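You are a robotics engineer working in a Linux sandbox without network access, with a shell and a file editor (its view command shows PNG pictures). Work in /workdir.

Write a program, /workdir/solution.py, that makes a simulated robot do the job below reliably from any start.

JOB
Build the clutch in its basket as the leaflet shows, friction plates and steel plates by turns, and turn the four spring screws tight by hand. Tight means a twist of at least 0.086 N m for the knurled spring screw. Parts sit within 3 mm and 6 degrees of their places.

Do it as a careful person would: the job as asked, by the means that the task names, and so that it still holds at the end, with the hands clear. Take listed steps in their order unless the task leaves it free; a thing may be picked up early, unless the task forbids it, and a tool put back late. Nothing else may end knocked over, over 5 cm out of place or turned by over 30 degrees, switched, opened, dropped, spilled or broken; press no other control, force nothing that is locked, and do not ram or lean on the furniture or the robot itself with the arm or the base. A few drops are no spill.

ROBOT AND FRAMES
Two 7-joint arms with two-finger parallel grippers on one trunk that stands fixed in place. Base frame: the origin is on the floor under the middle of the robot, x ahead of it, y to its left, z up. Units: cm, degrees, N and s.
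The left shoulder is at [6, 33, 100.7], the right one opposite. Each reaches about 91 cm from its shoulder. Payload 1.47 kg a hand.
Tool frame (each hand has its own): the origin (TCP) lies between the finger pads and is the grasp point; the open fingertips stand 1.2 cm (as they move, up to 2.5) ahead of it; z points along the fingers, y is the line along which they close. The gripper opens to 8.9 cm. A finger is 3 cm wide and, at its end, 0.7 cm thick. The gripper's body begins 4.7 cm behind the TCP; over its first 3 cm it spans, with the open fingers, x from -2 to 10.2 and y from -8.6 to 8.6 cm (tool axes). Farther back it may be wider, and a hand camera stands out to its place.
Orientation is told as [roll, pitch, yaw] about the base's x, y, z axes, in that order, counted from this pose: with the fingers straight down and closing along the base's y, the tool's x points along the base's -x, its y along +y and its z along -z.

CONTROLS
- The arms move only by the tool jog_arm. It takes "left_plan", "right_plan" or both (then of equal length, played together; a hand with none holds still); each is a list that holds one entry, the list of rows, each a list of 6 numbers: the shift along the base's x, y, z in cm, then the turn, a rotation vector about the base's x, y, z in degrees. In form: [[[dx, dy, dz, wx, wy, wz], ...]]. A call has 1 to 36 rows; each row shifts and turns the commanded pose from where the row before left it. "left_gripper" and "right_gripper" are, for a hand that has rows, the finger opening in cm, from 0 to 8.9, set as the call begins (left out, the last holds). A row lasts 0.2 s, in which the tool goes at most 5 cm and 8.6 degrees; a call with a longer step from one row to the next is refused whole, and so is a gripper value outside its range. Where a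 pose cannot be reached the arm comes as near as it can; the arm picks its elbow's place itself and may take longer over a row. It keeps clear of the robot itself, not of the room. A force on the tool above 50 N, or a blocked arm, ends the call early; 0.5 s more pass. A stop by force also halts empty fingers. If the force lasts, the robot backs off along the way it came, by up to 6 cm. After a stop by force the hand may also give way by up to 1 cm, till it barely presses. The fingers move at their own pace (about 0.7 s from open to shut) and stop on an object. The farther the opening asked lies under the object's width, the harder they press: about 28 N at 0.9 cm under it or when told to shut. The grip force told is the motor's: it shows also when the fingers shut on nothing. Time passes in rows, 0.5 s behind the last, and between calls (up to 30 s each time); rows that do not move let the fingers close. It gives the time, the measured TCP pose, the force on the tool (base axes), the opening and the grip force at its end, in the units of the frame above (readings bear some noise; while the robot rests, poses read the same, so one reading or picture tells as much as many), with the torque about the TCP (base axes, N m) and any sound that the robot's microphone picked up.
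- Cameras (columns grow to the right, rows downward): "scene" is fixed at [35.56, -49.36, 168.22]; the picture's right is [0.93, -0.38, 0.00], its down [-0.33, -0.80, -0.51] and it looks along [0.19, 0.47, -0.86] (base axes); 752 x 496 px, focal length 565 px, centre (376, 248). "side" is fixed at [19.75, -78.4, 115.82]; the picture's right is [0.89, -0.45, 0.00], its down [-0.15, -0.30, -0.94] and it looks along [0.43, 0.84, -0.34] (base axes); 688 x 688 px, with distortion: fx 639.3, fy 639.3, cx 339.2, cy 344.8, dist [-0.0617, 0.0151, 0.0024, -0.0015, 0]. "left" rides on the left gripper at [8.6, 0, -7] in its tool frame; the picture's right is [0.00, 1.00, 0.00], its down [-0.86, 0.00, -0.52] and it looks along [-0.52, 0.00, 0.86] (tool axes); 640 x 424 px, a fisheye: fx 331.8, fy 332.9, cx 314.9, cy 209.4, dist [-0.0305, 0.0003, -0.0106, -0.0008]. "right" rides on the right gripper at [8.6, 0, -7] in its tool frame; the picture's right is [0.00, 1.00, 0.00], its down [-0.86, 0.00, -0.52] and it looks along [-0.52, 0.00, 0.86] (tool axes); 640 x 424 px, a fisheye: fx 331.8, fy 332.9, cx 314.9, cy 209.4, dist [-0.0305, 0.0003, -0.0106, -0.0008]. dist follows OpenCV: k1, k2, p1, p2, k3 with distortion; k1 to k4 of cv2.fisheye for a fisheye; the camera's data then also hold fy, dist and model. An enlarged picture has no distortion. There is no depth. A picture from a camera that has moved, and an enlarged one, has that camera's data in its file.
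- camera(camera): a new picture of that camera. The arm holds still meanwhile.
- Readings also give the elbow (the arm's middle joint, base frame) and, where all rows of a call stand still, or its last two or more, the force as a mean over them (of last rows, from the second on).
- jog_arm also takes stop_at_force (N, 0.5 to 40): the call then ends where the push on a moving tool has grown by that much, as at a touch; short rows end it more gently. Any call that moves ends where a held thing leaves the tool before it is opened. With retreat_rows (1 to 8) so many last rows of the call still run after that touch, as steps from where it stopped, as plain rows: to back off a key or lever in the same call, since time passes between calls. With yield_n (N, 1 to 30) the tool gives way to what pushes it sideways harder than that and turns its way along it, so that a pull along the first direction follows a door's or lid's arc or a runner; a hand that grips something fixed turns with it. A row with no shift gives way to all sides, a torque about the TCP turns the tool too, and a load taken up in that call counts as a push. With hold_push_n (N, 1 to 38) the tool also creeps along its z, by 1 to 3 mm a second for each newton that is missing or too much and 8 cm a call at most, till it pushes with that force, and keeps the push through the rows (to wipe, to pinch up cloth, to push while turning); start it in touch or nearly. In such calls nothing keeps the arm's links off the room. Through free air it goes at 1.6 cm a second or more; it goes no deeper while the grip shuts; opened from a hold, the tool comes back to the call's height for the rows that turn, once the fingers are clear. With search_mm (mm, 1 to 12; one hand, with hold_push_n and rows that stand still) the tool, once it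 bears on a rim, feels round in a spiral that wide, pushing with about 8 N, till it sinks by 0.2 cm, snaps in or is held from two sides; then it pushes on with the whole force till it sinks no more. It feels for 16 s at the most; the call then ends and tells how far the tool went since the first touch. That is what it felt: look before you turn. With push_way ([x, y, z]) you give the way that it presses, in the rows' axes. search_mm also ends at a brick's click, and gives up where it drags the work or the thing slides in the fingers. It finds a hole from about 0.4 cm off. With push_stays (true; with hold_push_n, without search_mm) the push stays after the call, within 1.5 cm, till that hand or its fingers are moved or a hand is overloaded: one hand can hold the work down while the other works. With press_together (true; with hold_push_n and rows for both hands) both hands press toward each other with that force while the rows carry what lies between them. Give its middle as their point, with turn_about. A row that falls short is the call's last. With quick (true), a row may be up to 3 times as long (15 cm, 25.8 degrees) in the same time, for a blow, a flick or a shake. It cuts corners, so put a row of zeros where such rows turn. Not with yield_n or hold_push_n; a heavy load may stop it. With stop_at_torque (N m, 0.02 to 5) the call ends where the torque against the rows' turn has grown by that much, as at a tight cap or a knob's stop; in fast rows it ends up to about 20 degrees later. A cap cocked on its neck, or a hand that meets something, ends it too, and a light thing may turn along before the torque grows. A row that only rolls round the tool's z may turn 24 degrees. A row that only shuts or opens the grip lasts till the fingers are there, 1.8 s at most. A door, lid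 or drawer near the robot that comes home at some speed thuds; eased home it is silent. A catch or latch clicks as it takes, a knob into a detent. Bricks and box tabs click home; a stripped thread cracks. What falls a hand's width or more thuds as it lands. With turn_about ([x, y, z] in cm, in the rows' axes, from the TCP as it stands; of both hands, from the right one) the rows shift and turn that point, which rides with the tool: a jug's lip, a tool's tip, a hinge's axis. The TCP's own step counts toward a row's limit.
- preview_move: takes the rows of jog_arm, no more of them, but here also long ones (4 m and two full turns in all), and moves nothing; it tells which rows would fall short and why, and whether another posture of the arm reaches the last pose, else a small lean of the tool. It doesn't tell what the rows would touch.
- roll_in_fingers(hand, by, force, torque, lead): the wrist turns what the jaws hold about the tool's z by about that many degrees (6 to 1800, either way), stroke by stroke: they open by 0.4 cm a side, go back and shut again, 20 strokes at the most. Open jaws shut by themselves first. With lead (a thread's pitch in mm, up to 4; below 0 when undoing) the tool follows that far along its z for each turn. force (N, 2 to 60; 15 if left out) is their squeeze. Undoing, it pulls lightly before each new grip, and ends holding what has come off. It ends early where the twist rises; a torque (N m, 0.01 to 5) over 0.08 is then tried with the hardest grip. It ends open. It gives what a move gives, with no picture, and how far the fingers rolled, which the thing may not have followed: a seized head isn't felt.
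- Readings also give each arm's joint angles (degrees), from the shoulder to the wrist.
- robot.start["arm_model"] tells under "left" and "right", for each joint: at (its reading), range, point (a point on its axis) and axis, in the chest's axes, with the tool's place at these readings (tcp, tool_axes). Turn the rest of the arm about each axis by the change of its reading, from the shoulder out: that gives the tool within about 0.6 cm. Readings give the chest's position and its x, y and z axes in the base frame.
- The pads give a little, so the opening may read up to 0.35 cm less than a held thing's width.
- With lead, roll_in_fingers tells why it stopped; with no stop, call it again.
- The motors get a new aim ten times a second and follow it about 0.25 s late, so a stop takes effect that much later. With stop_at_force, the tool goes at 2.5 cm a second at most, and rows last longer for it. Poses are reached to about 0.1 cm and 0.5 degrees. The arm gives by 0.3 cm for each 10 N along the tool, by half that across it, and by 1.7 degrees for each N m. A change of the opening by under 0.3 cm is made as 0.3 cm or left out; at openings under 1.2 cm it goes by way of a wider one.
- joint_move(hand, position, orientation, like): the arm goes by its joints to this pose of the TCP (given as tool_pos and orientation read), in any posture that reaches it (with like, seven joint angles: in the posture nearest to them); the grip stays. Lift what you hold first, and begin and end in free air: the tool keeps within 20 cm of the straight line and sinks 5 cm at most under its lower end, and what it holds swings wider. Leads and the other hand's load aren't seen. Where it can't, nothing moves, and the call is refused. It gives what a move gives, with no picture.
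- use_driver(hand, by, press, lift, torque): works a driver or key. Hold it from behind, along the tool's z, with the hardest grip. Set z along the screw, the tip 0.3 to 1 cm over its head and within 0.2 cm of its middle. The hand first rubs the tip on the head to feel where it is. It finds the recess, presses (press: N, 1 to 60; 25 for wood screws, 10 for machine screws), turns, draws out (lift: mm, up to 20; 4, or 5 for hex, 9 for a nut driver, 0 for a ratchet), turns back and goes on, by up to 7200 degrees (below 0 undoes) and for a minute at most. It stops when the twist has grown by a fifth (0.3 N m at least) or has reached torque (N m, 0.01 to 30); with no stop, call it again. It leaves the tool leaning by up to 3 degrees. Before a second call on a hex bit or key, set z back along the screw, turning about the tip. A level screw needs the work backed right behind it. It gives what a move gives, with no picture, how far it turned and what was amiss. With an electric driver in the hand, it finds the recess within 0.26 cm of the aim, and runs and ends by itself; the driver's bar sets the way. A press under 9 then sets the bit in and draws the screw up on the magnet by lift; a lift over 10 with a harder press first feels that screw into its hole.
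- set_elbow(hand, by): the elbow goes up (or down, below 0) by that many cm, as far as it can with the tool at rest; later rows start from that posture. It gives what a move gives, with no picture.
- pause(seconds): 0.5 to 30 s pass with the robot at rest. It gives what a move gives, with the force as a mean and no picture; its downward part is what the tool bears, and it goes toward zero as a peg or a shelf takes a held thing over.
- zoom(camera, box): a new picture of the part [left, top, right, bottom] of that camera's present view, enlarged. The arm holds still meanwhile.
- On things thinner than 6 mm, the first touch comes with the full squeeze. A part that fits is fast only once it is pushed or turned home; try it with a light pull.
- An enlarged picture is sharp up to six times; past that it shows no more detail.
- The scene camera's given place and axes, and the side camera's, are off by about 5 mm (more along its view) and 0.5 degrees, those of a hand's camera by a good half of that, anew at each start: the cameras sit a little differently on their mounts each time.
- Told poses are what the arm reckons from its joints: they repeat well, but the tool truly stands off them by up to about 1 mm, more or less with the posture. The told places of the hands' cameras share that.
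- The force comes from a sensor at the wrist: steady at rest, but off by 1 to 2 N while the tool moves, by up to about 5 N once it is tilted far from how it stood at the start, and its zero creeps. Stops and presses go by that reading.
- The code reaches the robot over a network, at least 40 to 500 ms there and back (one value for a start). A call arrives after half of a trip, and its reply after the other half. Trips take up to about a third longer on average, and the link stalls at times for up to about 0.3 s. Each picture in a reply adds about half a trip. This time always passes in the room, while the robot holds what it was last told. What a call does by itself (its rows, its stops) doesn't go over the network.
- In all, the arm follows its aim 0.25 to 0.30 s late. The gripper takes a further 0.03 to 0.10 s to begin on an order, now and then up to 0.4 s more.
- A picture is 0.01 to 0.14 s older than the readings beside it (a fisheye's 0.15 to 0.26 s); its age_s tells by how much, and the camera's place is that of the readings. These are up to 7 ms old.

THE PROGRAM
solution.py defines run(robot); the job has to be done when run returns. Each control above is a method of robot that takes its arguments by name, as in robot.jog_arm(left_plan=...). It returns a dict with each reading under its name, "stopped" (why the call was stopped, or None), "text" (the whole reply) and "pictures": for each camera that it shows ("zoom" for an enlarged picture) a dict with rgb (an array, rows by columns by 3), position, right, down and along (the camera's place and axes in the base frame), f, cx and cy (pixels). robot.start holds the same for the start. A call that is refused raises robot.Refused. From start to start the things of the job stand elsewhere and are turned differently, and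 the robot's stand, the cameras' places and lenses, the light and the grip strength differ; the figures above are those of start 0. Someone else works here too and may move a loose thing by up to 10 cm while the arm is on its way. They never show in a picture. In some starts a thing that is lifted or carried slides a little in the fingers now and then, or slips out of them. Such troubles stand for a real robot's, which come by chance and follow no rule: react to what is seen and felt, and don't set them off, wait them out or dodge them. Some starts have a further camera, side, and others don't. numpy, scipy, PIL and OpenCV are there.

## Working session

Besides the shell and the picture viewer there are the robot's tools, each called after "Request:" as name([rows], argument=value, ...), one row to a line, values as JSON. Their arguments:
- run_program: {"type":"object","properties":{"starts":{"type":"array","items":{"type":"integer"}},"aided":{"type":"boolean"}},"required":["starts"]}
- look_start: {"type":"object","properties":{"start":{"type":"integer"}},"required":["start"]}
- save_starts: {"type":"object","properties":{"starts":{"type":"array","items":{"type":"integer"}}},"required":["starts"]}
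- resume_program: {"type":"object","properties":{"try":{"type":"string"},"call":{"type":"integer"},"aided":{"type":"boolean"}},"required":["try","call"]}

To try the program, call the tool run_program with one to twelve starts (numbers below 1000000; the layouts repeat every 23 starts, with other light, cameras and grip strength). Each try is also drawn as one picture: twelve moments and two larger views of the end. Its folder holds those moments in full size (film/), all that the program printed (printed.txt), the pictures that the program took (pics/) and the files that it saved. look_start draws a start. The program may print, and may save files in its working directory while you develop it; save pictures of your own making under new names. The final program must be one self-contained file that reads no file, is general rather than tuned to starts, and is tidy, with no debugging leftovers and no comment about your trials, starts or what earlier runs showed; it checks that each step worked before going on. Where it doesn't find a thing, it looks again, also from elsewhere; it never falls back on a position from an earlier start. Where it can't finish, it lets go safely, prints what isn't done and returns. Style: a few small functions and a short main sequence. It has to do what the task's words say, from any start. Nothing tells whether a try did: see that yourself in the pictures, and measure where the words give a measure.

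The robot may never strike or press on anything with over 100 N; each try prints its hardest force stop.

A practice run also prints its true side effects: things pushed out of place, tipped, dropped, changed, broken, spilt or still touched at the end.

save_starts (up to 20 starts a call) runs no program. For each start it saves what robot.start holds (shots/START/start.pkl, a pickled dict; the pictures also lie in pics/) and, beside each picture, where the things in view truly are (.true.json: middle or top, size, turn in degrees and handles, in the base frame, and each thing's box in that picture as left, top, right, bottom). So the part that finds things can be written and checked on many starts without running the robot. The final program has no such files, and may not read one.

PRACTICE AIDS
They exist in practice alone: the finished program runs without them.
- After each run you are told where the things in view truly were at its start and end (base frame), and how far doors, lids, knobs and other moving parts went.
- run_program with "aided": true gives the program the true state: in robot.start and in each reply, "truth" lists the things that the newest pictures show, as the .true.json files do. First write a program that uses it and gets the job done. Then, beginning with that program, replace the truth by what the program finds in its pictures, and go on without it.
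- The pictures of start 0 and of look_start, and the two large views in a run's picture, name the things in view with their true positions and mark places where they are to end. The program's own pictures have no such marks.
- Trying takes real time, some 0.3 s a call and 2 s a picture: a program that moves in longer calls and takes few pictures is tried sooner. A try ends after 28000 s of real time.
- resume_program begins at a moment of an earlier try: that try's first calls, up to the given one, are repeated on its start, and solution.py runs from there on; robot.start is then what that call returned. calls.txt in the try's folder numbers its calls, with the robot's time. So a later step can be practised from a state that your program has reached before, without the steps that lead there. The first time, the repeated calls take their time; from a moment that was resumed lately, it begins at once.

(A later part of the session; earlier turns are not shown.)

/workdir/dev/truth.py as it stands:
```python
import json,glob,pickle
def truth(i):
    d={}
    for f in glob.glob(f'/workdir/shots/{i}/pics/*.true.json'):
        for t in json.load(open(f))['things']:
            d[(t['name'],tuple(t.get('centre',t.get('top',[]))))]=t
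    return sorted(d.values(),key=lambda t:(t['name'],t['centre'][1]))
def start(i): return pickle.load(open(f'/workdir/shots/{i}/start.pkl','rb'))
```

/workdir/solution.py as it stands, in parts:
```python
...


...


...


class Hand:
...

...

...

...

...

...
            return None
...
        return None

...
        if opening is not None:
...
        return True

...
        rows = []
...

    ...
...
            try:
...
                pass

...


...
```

```bash
cd /workdir
mkdir -p src; cat > src/a_head.py <<'E'
"""Builds the clutch: five plates, the pressure plate, four springs and four hand-tight screws.

Lengths are in cm, angles in degrees, poses are 4 x 4 matrices in the base frame.
"""
import itertools

import cv2
import numpy as np
from scipy import ndimage
from scipy.optimize import least_squares
from scipy.spatial.transform import Rotation

X, Y, Z = np.eye(3)


class Trouble(Exception):
    """A step did not work."""


# ---------------------------------------------------------------- geometry

def unit(v):
    return v / np.linalg.norm(v, axis=-1, keepdims=True)


def heading(angle):
    """Level unit vector(s) at an angle from the base's x."""
    a = np.radians(angle)
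    return np.stack([np.cos(a), np.sin(a), 0 * a], -1)


def bearing(v):
    return np.degrees(np.arctan2(v[1], v[0]))


def wrap(angle, period=360):
    return (angle + period / 2) % period - period / 2


def angle_between(a, b):
    return np.degrees(np.arccos(np.clip(a @ b, -1, 1)))


def pose(shift=(0, 0, 0), turn=(0, 0, 0)):
    """The pose made of a shift and a rotation vector."""
    T = np.eye(4)
    T[:3, :3] = cv2.Rodrigues(np.radians(np.array(turn, float)))[0]
    T[:3, 3] = shift
    return T


def frame(origin, z, x=X):
    """The pose at origin with this z axis, and its x axis as near to x as can be."""
    if abs(unit(z) @ unit(x)) > 0.9999:
        x = np.roll(x, 1)
    y = unit(np.cross(z, x))
    T = pose(origin)
    T[:3, :3] = np.c_[np.cross(y, unit(z)), y, unit(z)]
    return T


def apply(T, points):
    return points @ T[:3, :3].T + T[:3, 3]


def inverse(T):
    return np.linalg.inv(T)


def step_between(A, B):
    """Shift and rotation vector, in the base's axes, that lead from pose A to pose B."""
    turn = Rotation.from_matrix(B[:3, :3] @ A[:3, :3].T).as_rotvec(degrees=True)
    return np.r_[B[:3, 3] - A[:3, 3], turn]


def stepped(T, step):
    """Pose T after a shift and a turn about its own origin, both in the base's axes."""
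    return pose(T[:3, 3] + step[:3], step[3:]) @ pose(-T[:3, 3]) @ T


def raised(T, height):
    return pose(Z * height) @ T


def lattice(xs, ys, zs):
    return np.array(list(itertools.product(xs, ys, zs)), float)


E
cat > src/b_hand.py <<'E'
# ---------------------------------------------------------------- the hands

FINGERS_DOWN = pose(turn=(0, 180, 0))
CAMERA = frame([8.6, 0, -7], np.array([-0.517, 0, 0.856]), Y)
FINGER = 0.7


def fingertip(opening):
    """How far the fingertips stand ahead of the TCP."""
    return np.sqrt(5.47 ** 2 - (opening / 2 - 0.9) ** 2) - 2.95


def pad_outline(opening):
    """Points round the edge of one finger's pad, on both of its faces."""
    edge = [(1.1, 0), (1.38, 0.12), (1.5, 0.4), (0.55, 0), (0, 0)]
    edge += [(1.5, back) for back in (0.9, 1.4, 2, 2.6, 3.3, 4)]
    return np.array([(sign * x, opening / 2 + out, fingertip(opening) - back)
                     for x, back in edge for sign in (1, -1) for out in (0, FINGER / 2, FINGER)])


def hand_points(opening):
    """Points on the outside of the whole gripper, in the tool frame."""
    half, tip = opening / 2, fingertip(opening)
    side = np.vstack([
        pad_outline(opening),
        lattice((-0.6, 0, 0.6), [half + 1.35], tip - np.array([0.8, 1.5, 2.5, 3.5])),
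        lattice((-1.4, 1.4), [half + 0.3, half + 1.8], [tip - 4.4]),
        lattice((-0.8, 0.8), [5.1 + 0.42 * opening], [-3.9]),
        lattice((-2.3, 0, 2.3), (0, 1.7, 3.4, 5), [-4.5]),
        lattice((-3.2, 3.2), (0, 2.5, 5), (-8, -12)),
        lattice((-4.4, 0, 4.4), (0, 5.5), (-16, -20, -25)),
        lattice([-6.4], (0, 2.1), (-7.4, -9.5, -11.8)),
        lattice((7, 9, 11), (0, 1.7), (-6.3, -10))])
    return np.vstack([side, side * [1, -1, 1]])


class Hand:
    """One arm with its gripper and its camera."""

    def __init__(self, robot, side):
        self.robot, self.side = robot, side
        self.arm = {key: np.array(value) for key, value in robot.start["arm_model"][side].items()}
        self.chest = np.array(robot.start["chest position"])
        self.shoulder = self.chest + self.arm["point"][0]
        self.mount = np.eye(4)
        self.read(robot.start)

    def read(self, reply):
        told = Rotation.from_euler("xyz", reply[self.side + "_orientation"], degrees=True)
        self.pose = pose(reply[self.side + "_tool_pos"], told.as_rotvec(degrees=True)) @ FINGERS_DOWN
        self.joints = np.array(reply[self.side + "_joint angles"])
        self.opening = reply[self.side + "_opening"]
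        self.force = np.array(reply[self.side + "_contact_force"])
        return reply

    def chain(self, joints):
        """The tool's pose, the joints' axes and points on them, at these joint angles."""
        T, axes, points = pose(self.chest), [], []
        for axis, point, angle in zip(self.arm["axis"], self.arm["point"], joints - self.arm["at"]):
            axes.append(T[:3, :3] @ axis)
            points.append(apply(T, point))
            T = T @ pose(point, axis * angle) @ pose(-point)
        tool = frame(self.arm["tcp"], self.arm["tool_axes"][2], self.arm["tool_axes"][0])
        return T @ tool, np.array(axes), np.array(points)

    def stretch(self, T):
        """Distance from the shoulder to the wrist with the tool at T."""
        flange = T[:3, 3] - 24.7 * T[:3, 2] - self.shoulder
        along = flange @ T[:3, 2]
        return np.hypot(along, np.sqrt(flange @ flange - along ** 2) - 7.6)

    def solve(self, T):
        """Elbow-up joint angles for pose T, well within their ranges, or None."""
        if not 24 < self.stretch(T) < 63.8:
            return None
        sense = self.arm["axis"][0][2]
        joints = np.array([sense * bearing(T[:3, 3] - self.shoulder), 30, 0, 80, 0, 50, 0])
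        left = inverse(self.chain(joints)[0]) @ T
        joints[6] = sense * bearing([left[0, 0] + left[1, 1], left[1, 0] - left[0, 1]])
        for _ in range(30):
            tool, axes, points = self.chain(joints)
            miss = step_between(tool, T) / np.repeat([30, 57.3], 3)
            if np.linalg.norm(miss) < 2e-3:
                joints = wrap(joints)
                return joints if abs(joints[6]) < 150 and abs(joints[4]) < 125 and joints[5] > -70 else None
            J = np.c_[np.cross(axes, tool[:3, 3] - points) / 30, axes].T * [1, 1, 0, 1, 1, 1, 1]
            change = np.degrees(np.linalg.solve(J.T @ J + 1e-3 * np.eye(7), J.T @ miss))
            joints += change / max(1, abs(change).max() / 20)
            joints[3] = max(joints[3], 28)
        return None

    def jog(self, rows, opening=None, **options):
        """Plays rows; tells whether they ran to their end."""
        if opening is not None:
            options[self.side + "_gripper"] = float(np.clip(opening, 0, 8.9))
        for first in range(0, len(rows), 36):
            options[self.side + "_plan"] = [np.array(rows[first:first + 36], float).tolist()]
            if self.read(self.robot.jog_arm(**options))["stopped"]:
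                return False
        return True

    def follow(self, path, opening=None, pace=3.0, **options):
        """Goes through poses on straight lines, at pace cm a row, and eases into the last."""
        rows = []
        for A, B in zip([self.pose] + path, path):
            step = step_between(A, B)
            count = int(max(np.linalg.norm(step[:3]) / pace, np.linalg.norm(step[3:]) / 8.4)) + 1
            rows += [step / count] * count
        return self.jog(rows[:-1] + [rows[-1] * 0.7, rows[-1] * 0.3], opening, **options)

    def set_fingers(self, opening):
        self.jog([np.zeros(6)], opening)

    def straighten(self):
        """Brings an elbow that has wandered back up, with the tool staying where it is."""
        joints = self.solve(self.pose)
        if joints is not None and abs(self.joints[2]) > 25:
            told = Rotation.from_matrix((self.pose @ FINGERS_DOWN)[:3, :3]).as_euler("xyz", degrees=True)
            try:
                self.read(self.robot.joint_move(hand=self.side, position=self.pose[:3, 3].tolist(),
                                                orientation=told.tolist(), like=joints.tolist()))
            except self.robot.Refused:
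                pass

    def look(self, point=None, radius=None):
        """A whole picture, or an enlarged one of what lies within radius of point."""
        if point is None:
            return View(self.robot.camera(camera=self.side)["pictures"][self.side], self)
        seen = apply(inverse(self.pose @ CAMERA), point)
        whole = View(self.robot.start["pictures"][self.side], self)
        rim = whole.pixels(seen + radius * lattice((-1, 1), (-1, 1), [0]))
        size = whole.rgb.shape[1::-1]
        low = np.clip(rim.min(0), 0, np.subtract(size, 40))
        box = np.r_[low, np.clip(rim.max(0), low + 40, size)].astype(int).tolist()
        return View(self.robot.zoom(camera=self.side, box=box)["pictures"]["zoom"], self)


E
cat > src/c_view.py <<'E'
# ---------------------------------------------------------------- pictures

class View:
    """A picture of a hand's camera with its projection."""

    def __init__(self, picture, hand):
        self.picture, self.hand, self.rgb = picture, hand, picture["rgb"]
        self.told = frame(picture["position"], np.array(picture["along"]), np.array(picture["right"]))
        self.tool, self.opening = hand.pose, hand.opening

    @property
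    def pose(self):
        return self.told @ self.hand.mount

    def pixels(self, seen):
        """Pixel coordinates of points given in the camera's frame."""
        p = self.picture
        off_axis = np.hypot(seen[..., :1], seen[..., 1:2]) + 1e-9
        if p.get("model") == "fisheye":
            angle = np.minimum(np.arctan2(off_axis, seen[..., 2:]), 1.3)
            scale = angle * np.polyval([*p["dist"][::-1], 1], angle ** 2) / off_axis
        else:
            scale = 1 / np.maximum(seen[..., 2:], 0.1)
        return seen[..., :2] * scale * [p["f"], p.get("fy", p["f"])] + [p["cx"] - 0.5, p["cy"] - 0.5]

    def project(self, points):
        return self.pixels(apply(inverse(self.pose), points))

    def sample(self, image, points):
        """The values of an image of this view at a 2D array of points; 0 outside it."""
        return cv2.remap(image, self.project(points).astype(np.float32), None, cv2.INTER_LINEAR)


E
cat > dev/collect.py <<'E'
import pickle
def run(robot):
    data=[];T0={}
    for t in robot.start['truth']: T0[(t['name'],tuple(t['centre']))]=t
    things=list(T0.values())
    L,R=Hand(robot,'left'),Hand(robot,'right')
    fr=[t for t in things if 'friction' in t['name']]
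    import json
    key=np.array([t['centre'][:2] for t in fr]).mean(0)
    import sys; sys.path.insert(0,'/workdir/dev')
    from truth import truth
    BS=json.load(open('/workdir/dev/baskets.json'));BS['6']=[63.6,-1,0]
    lay=min(range(23),key=lambda i:np.linalg.norm(np.mean([t['centre'][:2] for t in truth(i) if 'friction' in t['name']],0)-key))
    things=truth(lay);B=np.array([*BS[str(lay)][:2],78.]);print('layout',lay,B)
    def go(H,T,opening=None):
        q=H.solve(T)
        if q is None: print('unreach',T[:3,3].round());return False
        A=H.pose;n=int(max(abs(q-H.joints).max()/6.5,np.linalg.norm(T[:3,3]-A[:3,3])/3.8))+1
        path=[]
        for k in range(1,n):
            S=H.chain(H.joints+(q-H.joints)*k/n)[0];S[:3,3]=A[:3,3]+(T[:3,3]-A[:3,3])*k/n;path.append(S)
        H.follow(path+[T],opening,pace=4.5)
        e=step_between(H.pose,T);print(H.side,'err',e.round(2),'q',H.joints.round(),q.round())
        return True
    def rec(tag,v,info=None): data.append(dict(tag=tag,side=v.hand.side,picture=v.picture,tool=v.tool,opening=v.opening,info=info))
    def aim(H,target,dist,twist,out,across):
        az=bearing(target-H.shoulder)
        T=pose(target,Z*az)@pose(turn=(across,-out,0))@pose(turn=Z*twist)@frame([0,0,0],-Z)
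        return T@pose([0,0,-dist])
    def over(H,pt,h):
        az=bearing(pt-H.shoulder)
        for lean in range(0,50,5):
            T=pose(pt+Z*h,Z*az)@pose(turn=(0,-lean,0))@frame([0,0,0],-Z)@pose([-8.6,0,7])
            if H.stretch(T)<62.5: break
        return T,az
    def closeup(H,t,rad,h):
        pt=np.array(t['centre']);T,az=over(H,pt,h)
        if not go(H,T): return
        rec('wide',H.look(),t);rec('top',H.look(pt,rad),t)
        if go(H,pose(np.cross(Z,heading(az))*-7-heading(az))@T): rec('second',H.look(pt,rad),t)
    for H,sg in ((L,1),(R,-1)):
        r=np.linalg.norm((B-H.shoulder)[:2]);o=np.clip((r-60)*1.6,0,30)
        T=frame([B[0]-2,B[1]+sg*26,112],-Z)@pose(turn=(0,28,0))@pose([-8.6,0,7])
        if go(H,T,0 if sg>0 else 8.9): rec('overview',H.look())
        H.set_fingers(8.9)
        for dist,tw,out,ac in ((17,0,o,0),(13,110,o,0),(13,-110,o,0),(13,0,o+25 if r>50 else -25,0),(13,0,o+5,-sg*30)):
            if go(H,aim(H,B,dist,tw,out,ac)): rec('basket',H.look(B,10),B)
        if sg>0:
            closeup(H,[t for t in things if 'friction' in t['name']][lay%3],7.5,21)
            closeup(H,[t for t in things if 'pressure' in t['name']][0],7.5,21)
        else:
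            closeup(H,[t for t in things if 'steel' in t['name']][lay%2],7.5,21)
            for t in [t for t in things if t['name']=='clutch spring'][::3]+[t for t in things if t['name']=='knurled spring screw']: closeup(H,t,3.5,18)
        go(H,frame([45,sg*42,98],-Z))
    pickle.dump(dict(views=data,things=things,B=B,start=robot.start),open('data.pkl','wb'))
E
cat src/a_head.py src/b_hand.py src/c_view.py dev/collect.py > solution.py; python3 - <<'E'
import sys,time; sys.path[:0]=['/workdir','/workdir/dev']
from solution import *
from truth import *
class Rb: start=start(0)
for side in ('left','right'):
    H=Hand(Rb,side);print(step_between(H.chain(H.joints)[0],H.pose).round(2), (inverse(H.pose)@View(Rb.start['pictures'][side],H).told-CAMERA).round(2).max())
    t=time.time();print(H.solve(frame([64,4,84],-Z,heading(40))),time.time()-t)
    print((frame([0,0,0],-Z)@pose(turn=(0,28,0))@CAMERA)[:3,2], (pose(turn=(0,-20,0))@frame([0,0,0],-Z))[:3,2])
E
```

```text
[ 0.01 -0.02  0.03 -0.02 -0.01 -0.02] 0.12
[ 2.65642454e+01  4.23721160e+01  0.00000000e+00  7.71486032e+01
 -1.05309556e-02  6.04861030e+01  6.65738416e+01] 0.0031223297119140625
[-0.05461557  0.         -0.99850746] [ 0.34202014  0.         -0.93969262]
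[-0.02 -0.04 -0.   -0.06  0.04 -0.08] 0.0
[ 3.25484313e+01  5.28198970e+01  0.00000000e+00  5.90186711e+01
  4.77030278e-03  6.81693766e+01 -7.46063042e+00] 0.002881765365600586
[-0.05461557  0.         -0.99850746] [ 0.34202014  0.         -0.93969262]
```

```bash
cd /workdir; ls -la . src dev keep; wc -l src/*.py dev/*.py
```

```text
.:
total 60
drwxr-xr-x  9 agent agent  4096 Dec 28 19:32 .
drwxr-xr-x 22 root  root   4096 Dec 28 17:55 ..
drwxr-xr-x  2 agent agent  4096 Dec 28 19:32 dev
drwxr-xr-x  5 agent agent  4096 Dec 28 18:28 keep
drwxr-xr-x  2 agent agent  4096 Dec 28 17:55 pics
drwxr-xr-x 13 agent agent  4096 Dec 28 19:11 runs
drwxr-xr-x 25 agent agent  4096 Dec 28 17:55 shots
-rw-r--r--  1 agent agent 13306 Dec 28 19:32 solution.py
drwxr-xr-x  2 agent agent  4096 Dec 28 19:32 src
drwxr-xr-x  3 agent agent  4096 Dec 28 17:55 start0

dev:
total 72
drwxr-xr-x 2 agent agent 4096 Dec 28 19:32 .
drwxr-xr-x 9 agent agent 4096 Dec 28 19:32 ..
-rw-r--r-- 1 agent agent 4263 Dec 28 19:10 base.py
-rw-r--r-- 1 agent agent  685 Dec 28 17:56 baskets.json
-rw-r--r-- 1 agent agent 3082 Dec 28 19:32 collect.py
-rw-r--r-- 1 agent agent 1191 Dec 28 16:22 e1.py
-rw-r--r-- 1 agent agent 1990 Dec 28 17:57 e2.py
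-rw-r--r-- 1 agent agent 1057 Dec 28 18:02 e3.py
-rw-r--r-- 1 agent agent 2331 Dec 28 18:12 e4.py
-rw-r--r-- 1 agent agent  766 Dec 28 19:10 e5.py
-rw-r--r-- 1 agent agent 1124 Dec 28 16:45 m1.py
-rw-r--r-- 1 agent agent 2514 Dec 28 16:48 m2.py
-rw-r--r-- 1 agent agent  963 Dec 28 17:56 m3.py
-rw-r--r-- 1 agent agent  794 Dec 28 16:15 mont.py
-rw-r--r-- 1 agent agent 1774 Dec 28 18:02 side0.py
-rw-r--r-- 1 agent agent  373 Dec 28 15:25 truth.py
-rw-r--r-- 1 agent agent 3261 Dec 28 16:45 vis.py

keep:
total 20
drwxr-xr-x 5 agent agent 4096 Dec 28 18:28 .
drwxr-xr-x 9 agent agent 4096 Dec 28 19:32 ..
drwxr-xr-x 2 agent agent 4096 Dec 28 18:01 008
drwxr-xr-x 2 agent agent 4096 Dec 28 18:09 009
drwxr-xr-x 2 agent agent 4096 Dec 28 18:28 011

src:
total 24
drwxr-xr-x 2 agent agent 4096 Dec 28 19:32 .
drwxr-xr-x 9 agent agent 4096 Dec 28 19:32 ..
-rw-r--r-- 1 agent agent 2178 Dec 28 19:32 a_head.py
-rw-r--r-- 1 agent agent 6664 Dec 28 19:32 b_hand.py
-rw-r--r-- 1 agent agent 1382 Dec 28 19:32 c_view.py
   88 src/a_head.py
  137 src/b_hand.py
   33 src/c_view.py
   76 dev/base.py
   55 dev/collect.py
   22 dev/e1.py
   38 dev/e2.py
   19 dev/e3.py
   34 dev/e4.py
   14 dev/e5.py
   23 dev/m1.py
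   39 dev/m2.py
   19 dev/m3.py
   15 dev/mont.py
    2 dev/side0.py
    8 dev/truth.py
   58 dev/vis.py
  680 total
```

```bash
cd /workdir; cat src/a_head.py src/b_hand.py src/c_view.py dev/collect.py
```

```text
"""Builds the clutch: five plates, the pressure plate, four springs and four hand-tight screws.

Lengths are in cm, angles in degrees, poses are 4 x 4 matrices in the base frame.
"""
import itertools

import cv2
import numpy as np
from scipy import ndimage
from scipy.optimize import least_squares
from scipy.spatial.transform import Rotation

X, Y, Z = np.eye(3)


class Trouble(Exception):
    """A step did not work."""


# ---------------------------------------------------------------- geometry

def unit(v):
    return v / np.linalg.norm(v, axis=-1, keepdims=True)


def heading(angle):
    """Level unit vector(s) at an angle from the base's x."""
    a = np.radians(angle)
    return np.stack([np.cos(a), np.sin(a), 0 * a], -1)


def bearing(v):
    return np.degrees(np.arctan2(v[1], v[0]))


def wrap(angle, period=360):
    return (angle + period / 2) % period - period / 2


def angle_between(a, b):
    return np.degrees(np.arccos(np.clip(a @ b, -1, 1)))


def pose(shift=(0, 0, 0), turn=(0, 0, 0)):
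    """The pose made of a shift and a rotation vector."""
    T = np.eye(4)
    T[:3, :3] = cv2.Rodrigues(np.radians(np.array(turn, float)))[0]
    T[:3, 3] = shift
    return T


def frame(origin, z, x=X):
    """The pose at origin with this z axis, and its x axis as near to x as can be."""
    if abs(unit(z) @ unit(x)) > 0.9999:
        x = np.roll(x, 1)
    y = unit(np.cross(z, x))
    T = pose(origin)
    T[:3, :3] = np.c_[np.cross(y, unit(z)), y, unit(z)]
    return T


def apply(T, points):
    return points @ T[:3, :3].T + T[:3, 3]


def inverse(T):
    return np.linalg.inv(T)


def step_between(A, B):
    """Shift and rotation vector, in the base's axes, that lead from pose A to pose B."""
    turn = Rotation.from_matrix(B[:3, :3] @ A[:3, :3].T).as_rotvec(degrees=True)
    return np.r_[B[:3, 3] - A[:3, 3], turn]


def stepped(T, step):
    """Pose T after a shift and a turn about its own origin, both in the base's axes."""
    return pose(T[:3, 3] + step[:3], step[3:]) @ pose(-T[:3, 3]) @ T


def raised(T, height):
    return pose(Z * height) @ T


def lattice(xs, ys, zs):
    return np.array(list(itertools.product(xs, ys, zs)), float)


# ---------------------------------------------------------------- the hands

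FINGERS_DOWN = pose(turn=(0, 180, 0))
CAMERA = frame([8.6, 0, -7], np.array([-0.517, 0, 0.856]), Y)
FINGER = 0.7


def fingertip(opening):
    """How far the fingertips stand ahead of the TCP."""
    return np.sqrt(5.47 ** 2 - (opening / 2 - 0.9) ** 2) - 2.95


def pad_outline(opening):
    """Points round the edge of one finger's pad, on both of its faces."""
    edge = [(1.1, 0), (1.38, 0.12), (1.5, 0.4), (0.55, 0), (0, 0)]
    edge += [(1.5, back) for back in (0.9, 1.4, 2, 2.6, 3.3, 4)]
    return np.array([(sign * x, opening / 2 + out, fingertip(opening) - back)
                     for x, back in edge for sign in (1, -1) for out in (0, FINGER / 2, FINGER)])


def hand_points(opening):
    """Points on the outside of the whole gripper, in the tool frame."""
    half, tip = opening / 2, fingertip(opening)
    side = np.vstack([
        pad_outline(opening),
        lattice((-0.6, 0, 0.6), [half + 1.35], tip - np.array([0.8, 1.5, 2.5, 3.5])),
        lattice((-1.4, 1.4), [half + 0.3, half + 1.8], [tip - 4.4]),
        lattice((-0.8, 0.8), [5.1 + 0.42 * opening], [-3.9]),
        lattice((-2.3, 0, 2.3), (0, 1.7, 3.4, 5), [-4.5]),
        lattice((-3.2, 3.2), (0, 2.5, 5), (-8, -12)),
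        lattice((-4.4, 0, 4.4), (0, 5.5), (-16, -20, -25)),
        lattice([-6.4], (0, 2.1), (-7.4, -9.5, -11.8)),
        lattice((7, 9, 11), (0, 1.7), (-6.3, -10))])
    return np.vstack([side, side * [1, -1, 1]])


class Hand:
    """One arm with its gripper and its camera."""

    def __init__(self, robot, side):
        self.robot, self.side = robot, side
        self.arm = {key: np.array(value) for key, value in robot.start["arm_model"][side].items()}
        self.chest = np.array(robot.start["chest position"])
        self.shoulder = self.chest + self.arm["point"][0]
        self.mount = np.eye(4)
        self.read(robot.start)

    def read(self, reply):
        told = Rotation.from_euler("xyz", reply[self.side + "_orientation"], degrees=True)
        self.pose = pose(reply[self.side + "_tool_pos"], told.as_rotvec(degrees=True)) @ FINGERS_DOWN
        self.joints = np.array(reply[self.side + "_joint angles"])
        self.opening = reply[self.side + "_opening"]
        self.force = np.array(reply[self.side + "_contact_force"])
        return reply

    def chain(self, joints):
        """The tool's pose, the joints' axes and points on them, at these joint angles."""
        T, axes, points = pose(self.chest), [], []
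        for axis, point, angle in zip(self.arm["axis"], self.arm["point"], joints - self.arm["at"]):
            axes.append(T[:3, :3] @ axis)
            points.append(apply(T, point))
            T = T @ pose(point, axis * angle) @ pose(-point)
        tool = frame(self.arm["tcp"], self.arm["tool_axes"][2], self.arm["tool_axes"][0])
        return T @ tool, np.array(axes), np.array(points)

    def stretch(self, T):
        """Distance from the shoulder to the wrist with the tool at T."""
        flange = T[:3, 3] - 24.7 * T[:3, 2] - self.shoulder
        along = flange @ T[:3, 2]
        return np.hypot(along, np.sqrt(flange @ flange - along ** 2) - 7.6)

    def solve(self, T):
        """Elbow-up joint angles for pose T, well within their ranges, or None."""
        if not 24 < self.stretch(T) < 63.8:
            return None
        sense = self.arm["axis"][0][2]
        joints = np.array([sense * bearing(T[:3, 3] - self.shoulder), 30, 0, 80, 0, 50, 0])
        left = inverse(self.chain(joints)[0]) @ T
        joints[6] = sense * bearing([left[0, 0] + left[1, 1], left[1, 0] - left[0, 1]])
        for _ in range(30):
            tool, axes, points = self.chain(joints)
            miss = step_between(tool, T) / np.repeat([30, 57.3], 3)
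            if np.linalg.norm(miss) < 2e-3:
                joints = wrap(joints)
                return joints if abs(joints[6]) < 150 and abs(joints[4]) < 125 and joints[5] > -70 else None
            J = np.c_[np.cross(axes, tool[:3, 3] - points) / 30, axes].T * [1, 1, 0, 1, 1, 1, 1]
            change = np.degrees(np.linalg.solve(J.T @ J + 1e-3 * np.eye(7), J.T @ miss))
            joints += change / max(1, abs(change).max() / 20)
            joints[3] = max(joints[3], 28)
        return None

    def jog(self, rows, opening=None, **options):
        """Plays rows; tells whether they ran to their end."""
        if opening is not None:
            options[self.side + "_gripper"] = float(np.clip(opening, 0, 8.9))
        for first in range(0, len(rows), 36):
            options[self.side + "_plan"] = [np.array(rows[first:first + 36], float).tolist()]
            if self.read(self.robot.jog_arm(**options))["stopped"]:
                return False
        return True

    def follow(self, path, opening=None, pace=3.0, **options):
        """Goes through poses on straight lines, at pace cm a row, and eases into the last."""
        rows = []
        for A, B in zip([self.pose] + path, path):
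            step = step_between(A, B)
            count = int(max(np.linalg.norm(step[:3]) / pace, np.linalg.norm(step[3:]) / 8.4)) + 1
            rows += [step / count] * count
        return self.jog(rows[:-1] + [rows[-1] * 0.7, rows[-1] * 0.3], opening, **options)

    def set_fingers(self, opening):
        self.jog([np.zeros(6)], opening)

    def straighten(self):
        """Brings an elbow that has wandered back up, with the tool staying where it is."""
        joints = self.solve(self.pose)
        if joints is not None and abs(self.joints[2]) > 25:
            told = Rotation.from_matrix((self.pose @ FINGERS_DOWN)[:3, :3]).as_euler("xyz", degrees=True)
            try:
                self.read(self.robot.joint_move(hand=self.side, position=self.pose[:3, 3].tolist(),
                                                orientation=told.tolist(), like=joints.tolist()))
            except self.robot.Refused:
                pass

    def look(self, point=None, radius=None):
        """A whole picture, or an enlarged one of what lies within radius of point."""
        if point is None:
            return View(self.robot.camera(camera=self.side)["pictures"][self.side], self)
        seen = apply(inverse(self.pose @ CAMERA), point)
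        whole = View(self.robot.start["pictures"][self.side], self)
        rim = whole.pixels(seen + radius * lattice((-1, 1), (-1, 1), [0]))
        size = whole.rgb.shape[1::-1]
        low = np.clip(rim.min(0), 0, np.subtract(size, 40))
        box = np.r_[low, np.clip(rim.max(0), low + 40, size)].astype(int).tolist()
        return View(self.robot.zoom(camera=self.side, box=box)["pictures"]["zoom"], self)


# ---------------------------------------------------------------- pictures

class View:
    """A picture of a hand's camera with its projection."""

    def __init__(self, picture, hand):
        self.picture, self.hand, self.rgb = picture, hand, picture["rgb"]
        self.told = frame(picture["position"], np.array(picture["along"]), np.array(picture["right"]))
        self.tool, self.opening = hand.pose, hand.opening

    @property
    def pose(self):
        return self.told @ self.hand.mount

    def pixels(self, seen):
        """Pixel coordinates of points given in the camera's frame."""
        p = self.picture
        off_axis = np.hypot(seen[..., :1], seen[..., 1:2]) + 1e-9
        if p.get("model") == "fisheye":
            angle = np.minimum(np.arctan2(off_axis, seen[..., 2:]), 1.3)
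            scale = angle * np.polyval([*p["dist"][::-1], 1], angle ** 2) / off_axis
        else:
            scale = 1 / np.maximum(seen[..., 2:], 0.1)
        return seen[..., :2] * scale * [p["f"], p.get("fy", p["f"])] + [p["cx"] - 0.5, p["cy"] - 0.5]

    def project(self, points):
        return self.pixels(apply(inverse(self.pose), points))

    def sample(self, image, points):
        """The values of an image of this view at a 2D array of points; 0 outside it."""
        return cv2.remap(image, self.project(points).astype(np.float32), None, cv2.INTER_LINEAR)


import pickle
def run(robot):
    data=[];T0={}
    for t in robot.start['truth']: T0[(t['name'],tuple(t['centre']))]=t
    things=list(T0.values())
    L,R=Hand(robot,'left'),Hand(robot,'right')
    fr=[t for t in things if 'friction' in t['name']]
    import json
    key=np.array([t['centre'][:2] for t in fr]).mean(0)
    import sys; sys.path.insert(0,'/workdir/dev')
    from truth import truth
    BS=json.load(open('/workdir/dev/baskets.json'));BS['6']=[63.6,-1,0]
    lay=min(range(23),key=lambda i:np.linalg.norm(np.mean([t['centre'][:2] for t in truth(i) if 'friction' in t['name']],0)-key))
    things=truth(lay);B=np.array([*BS[str(lay)][:2],78.]);print('layout',lay,B)
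    def go(H,T,opening=None):
        q=H.solve(T)
        if q is None: print('unreach',T[:3,3].round());return False
        A=H.pose;n=int(max(abs(q-H.joints).max()/6.5,np.linalg.norm(T[:3,3]-A[:3,3])/3.8))+1
        path=[]
        for k in range(1,n):
            S=H.chain(H.joints+(q-H.joints)*k/n)[0];S[:3,3]=A[:3,3]+(T[:3,3]-A[:3,3])*k/n;path.append(S)
        H.follow(path+[T],opening,pace=4.5)
        e=step_between(H.pose,T);print(H.side,'err',e.round(2),'q',H.joints.round(),q.round())
        return True
    def rec(tag,v,info=None): data.append(dict(tag=tag,side=v.hand.side,picture=v.picture,tool=v.tool,opening=v.opening,info=info))
    def aim(H,target,dist,twist,out,across):
        az=bearing(target-H.shoulder)
        T=pose(target,Z*az)@pose(turn=(across,-out,0))@pose(turn=Z*twist)@frame([0,0,0],-Z)
        return T@pose([0,0,-dist])
    def over(H,pt,h):
        az=bearing(pt-H.shoulder)
        for lean in range(0,50,5):
            T=pose(pt+Z*h,Z*az)@pose(turn=(0,-lean,0))@frame([0,0,0],-Z)@pose([-8.6,0,7])
            if H.stretch(T)<62.5: break
        return T,az
    def closeup(H,t,rad,h):
        pt=np.array(t['centre']);T,az=over(H,pt,h)
        if not go(H,T): return
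        rec('wide',H.look(),t);rec('top',H.look(pt,rad),t)
        if go(H,pose(np.cross(Z,heading(az))*-7-heading(az))@T): rec('second',H.look(pt,rad),t)
    for H,sg in ((L,1),(R,-1)):
        r=np.linalg.norm((B-H.shoulder)[:2]);o=np.clip((r-60)*1.6,0,30)
        T=frame([B[0]-2,B[1]+sg*26,112],-Z)@pose(turn=(0,28,0))@pose([-8.6,0,7])
        if go(H,T,0 if sg>0 else 8.9): rec('overview',H.look())
        H.set_fingers(8.9)
        for dist,tw,out,ac in ((17,0,o,0),(13,110,o,0),(13,-110,o,0),(13,0,o+25 if r>50 else -25,0),(13,0,o+5,-sg*30)):
            if go(H,aim(H,B,dist,tw,out,ac)): rec('basket',H.look(B,10),B)
        if sg>0:
            closeup(H,[t for t in things if 'friction' in t['name']][lay%3],7.5,21)
            closeup(H,[t for t in things if 'pressure' in t['name']][0],7.5,21)
        else:
            closeup(H,[t for t in things if 'steel' in t['name']][lay%2],7.5,21)
            for t in [t for t in things if t['name']=='clutch spring'][::3]+[t for t in things if t['name']=='knurled spring screw']: closeup(H,t,3.5,18)
        go(H,frame([45,sg*42,98],-Z))
    pickle.dump(dict(views=data,things=things,B=B,start=robot.start),open('data.pkl','wb'))
```

```bash
cd /workdir; cat dev/vis.py dev/truth.py dev/mont.py; cat dev/baskets.json
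```

```text
import numpy as np, json, cv2, glob
from PIL import Image
from scipy.spatial.transform import Rotation as Rot
from scipy.optimize import least_squares
from scipy.ndimage import map_coordinates, gaussian_filter
def rot(v): return Rot.from_rotvec(np.asarray(v,float),degrees=True).as_matrix()
class V:
    def __init__(s,f):
        d=json.load(open(f[:-4]+'.json'));s.d=d;s.rgb=np.array(Image.open(f).convert('RGB'))
        s.p0=np.array(d['position']);s.C0=np.array([d['right'],d['down'],d['along']]).T;s.m=np.zeros(6)
    def proj(s,P,m=None):
        m=s.m if m is None else m
        q=(P-s.p0-s.C0@m[:3])@(s.C0@rot(m[3:]))
        n=q[...,:2]/q[...,2:]
        if s.d.get('model')=='fisheye':
            r=np.hypot(q[...,0],q[...,1]);t=np.arctan2(r,q[...,2]);k=s.d['dist']
            n=q[...,:2]*(t*(1+k[0]*t**2+k[1]*t**4+k[2]*t**6+k[3]*t**8)/r)[...,None]
        return n*[s.d['f'],s.d.get('fy',s.d['f'])]+[s.d['cx'],s.d['cy']]-.5
    def ortho(s,c,half,res=40,R=np.eye(3)):
        g=np.arange(-half*res,half*res+1)/res
        X,Y=np.meshgrid(g,-g);P=np.stack([X,Y,0*X],-1)@R.T+c
        u=s.proj(P).astype('float32')
        return cv2.remap(s.rgb,u[...,0],u[...,1],cv2.INTER_LINEAR)
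def circle(c,r,n=24):
    a=np.arange(n)*2*np.pi/n;N=np.c_[np.cos(a),np.sin(a),0*a]
    return np.c_[c+r*N,N]
def line(a,b,n):
    a=np.array(a,float);b=np.array(b,float);t=(np.arange(n)+.5)/n;d=(b-a)/np.linalg.norm(b-a)
    return np.c_[a+t[:,None]*(b-a),np.tile([d[1],-d[0],0],(n,1))]
def around(M,n,a0=0):
    return np.vstack([np.c_[M[:,:3]@rot([0,0,a0+360*k/n]).T,M[:,3:]@rot([0,0,a0+360*k/n]).T] for k in range(n)])
def place(M,x):
    R=rot([x[3],x[4],0])@rot([0,0,x[5]]);return np.c_[M[:,:3]@R.T+x[:3],M[:,3:]@R.T]
def edges(v,M,rng,m=None,pol=None):
    t=np.linspace(-rng,rng,41)
    u=v.proj(M[:,None,:3]+t[None,:,None]*M[:,None,3:],m).astype('float32')
    if not hasattr(v,'f'): v.f=cv2.GaussianBlur(np.sqrt(v.rgb.astype('float32')),(0,0),1.)
    I=cv2.remap(v.f,u[...,0],u[...,1],cv2.INTER_CUBIC,borderMode=cv2.BORDER_REPLICATE)
    G=gaussian_filter(I,(0,1.5,0),order=(0,1,0));g=np.linalg.norm(G,axis=2)
    if pol is not None: g=np.where(pol[:,None]==0,g,np.maximum(0,G.sum(2)*pol[:,None]))
    k=(g*(1-.4*(t/rng)**2)).argmax(1);i=np.arange(len(M))
    q=u[i,k];ok=(k>1)&(k<39)&(q>2).all(1)&(q[:,0]<v.rgb.shape[1]-3)&(q[:,1]<v.rgb.shape[0]-3)
    T=np.cross([0,0,1],M[:,3:]);d=v.proj(M[:,:3]+.01*T,m)-v.proj(M[:,:3],m);d/=np.linalg.norm(d,axis=1)[:,None]
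    return q,np.c_[d[:,1],-d[:,0]]*ok[:,None]
def fit(views,model,x,ranges,pol=None,prior=None):
    for rng in ranges:
        M,m=model(x);E=[edges(v,M,rng,m,pol) for v in views]
        def res(x):
            M,m=model(x)
            r=np.concatenate([((v.proj(M[:,:3],m)-q)*n).sum(1) for v,(q,n) in zip(views,E)])
            return r if prior is None else np.r_[r,prior(x)]
        s=least_squares(res,x,loss='cauchy',f_scale=max(.5,rng*6));x=s.x
    print('median res px',np.median(abs(s.fun[s.fun!=0])))
    return x
def draw(v,M,m=None,scale=2):
    im=cv2.resize((255*(v.rgb/255)**.7).astype('uint8'),None,fx=scale,fy=scale,interpolation=cv2.INTER_CUBIC)
    for u in (v.proj(M[:,:3],m)+.5)*scale-.5: cv2.circle(im,(int(u[0]*8),int(u[1]*8)),8,(0,255,0),-1,cv2.LINE_AA,3)
    return im
import json,glob,pickle
def truth(i):
    d={}
    for f in glob.glob(f'/workdir/shots/{i}/pics/*.true.json'):
        for t in json.load(open(f))['things']:
            d[(t['name'],tuple(t.get('centre',t.get('top',[]))))]=t
    return sorted(d.values(),key=lambda t:(t['name'],t['centre'][1]))
def start(i): return pickle.load(open(f'/workdir/shots/{i}/start.pkl','rb'))
import sys
from PIL import Image, ImageDraw
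def mont(files,out,cols=3,w=None,rot=0,label=True):
    ims=[Image.open(f).convert('RGB') if isinstance(f,str) else Image.fromarray(f) for f in files]
    if rot: ims=[i.rotate(rot) for i in ims]
    if w: ims=[i.resize((w,int(i.size[1]*w/i.size[0])),Image.LANCZOS) for i in ims]
    W=max(i.size[0] for i in ims);H=max(i.size[1] for i in ims)
    rows=(len(ims)+cols-1)//cols
    M=Image.new('RGB',(W*cols,H*rows))
    for k,i in enumerate(ims):
        M.paste(i,((k%cols)*W,(k//cols)*H))
        if label and isinstance(files[k],str): ImageDraw.Draw(M).text(((k%cols)*W+3,(k//cols)*H+3),files[k].split('/')[-1],fill=(255,255,0))
    M.save(out)
if __name__=='__main__':
    mont(sys.argv[4:],sys.argv[1],int(sys.argv[2]),int(sys.argv[3]) or None)
{"0": [63.6, 4.600000000000001, -1], "1": [58.8, 14.0, -1], "2": [63.8, -0.7999999999999972, 1], "3": [63.4, 4.799999999999997, 1], "4": [63.8, 8.8, -1], "5": [59.0, 8.600000000000001, 1], "6": [87.0, 1.6000000000000014, -2], "7": [43.6, 9.600000000000001, 1], "8": [63.4, -1.0, 1], "9": [64.0, 4.399999999999999, 1], "10": [63.8, 3.799999999999997, -1], "11": [59.2, 8.8, 1], "12": [58.8, 14.0, 1], "13": [63.4, 14.2, -1], "14": [63.8, 4.0, 1], "15": [53.6, 9.0, 1], "16": [63.8, 4.200000000000003, 1], "17": [54.0, -0.7999999999999972, -1], "18": [59.4, 14.399999999999999, 1], "19": [58.6, 3.799999999999997, 1], "20": [38.8, 14.0, 1], "21": [58.4, 14.0, 1], "22": [59.0, 14.2, -1]}
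```

```bash
cd /workdir; mkdir -p /tmp/v; python3 dev/mont.py /tmp/v/a.png 2 752 shots/0/pics/*scene.png shots/0/pics/*side.png shots/0/pics/*left.png shots/0/pics/*right.png; ls shots/0/pics; nproc; free -g
```

```text
000_left.json
000_left.png
000_left.true.json
000_right.json
000_right.png
000_right.true.json
000_scene.json
000_scene.png
000_scene.true.json
000_side.json
000_side.png
000_side.true.json
2
               total        used        free      shared  buff/cache   available
Mem:               3           0           3           0           0           3
Swap:              0           0           0
```

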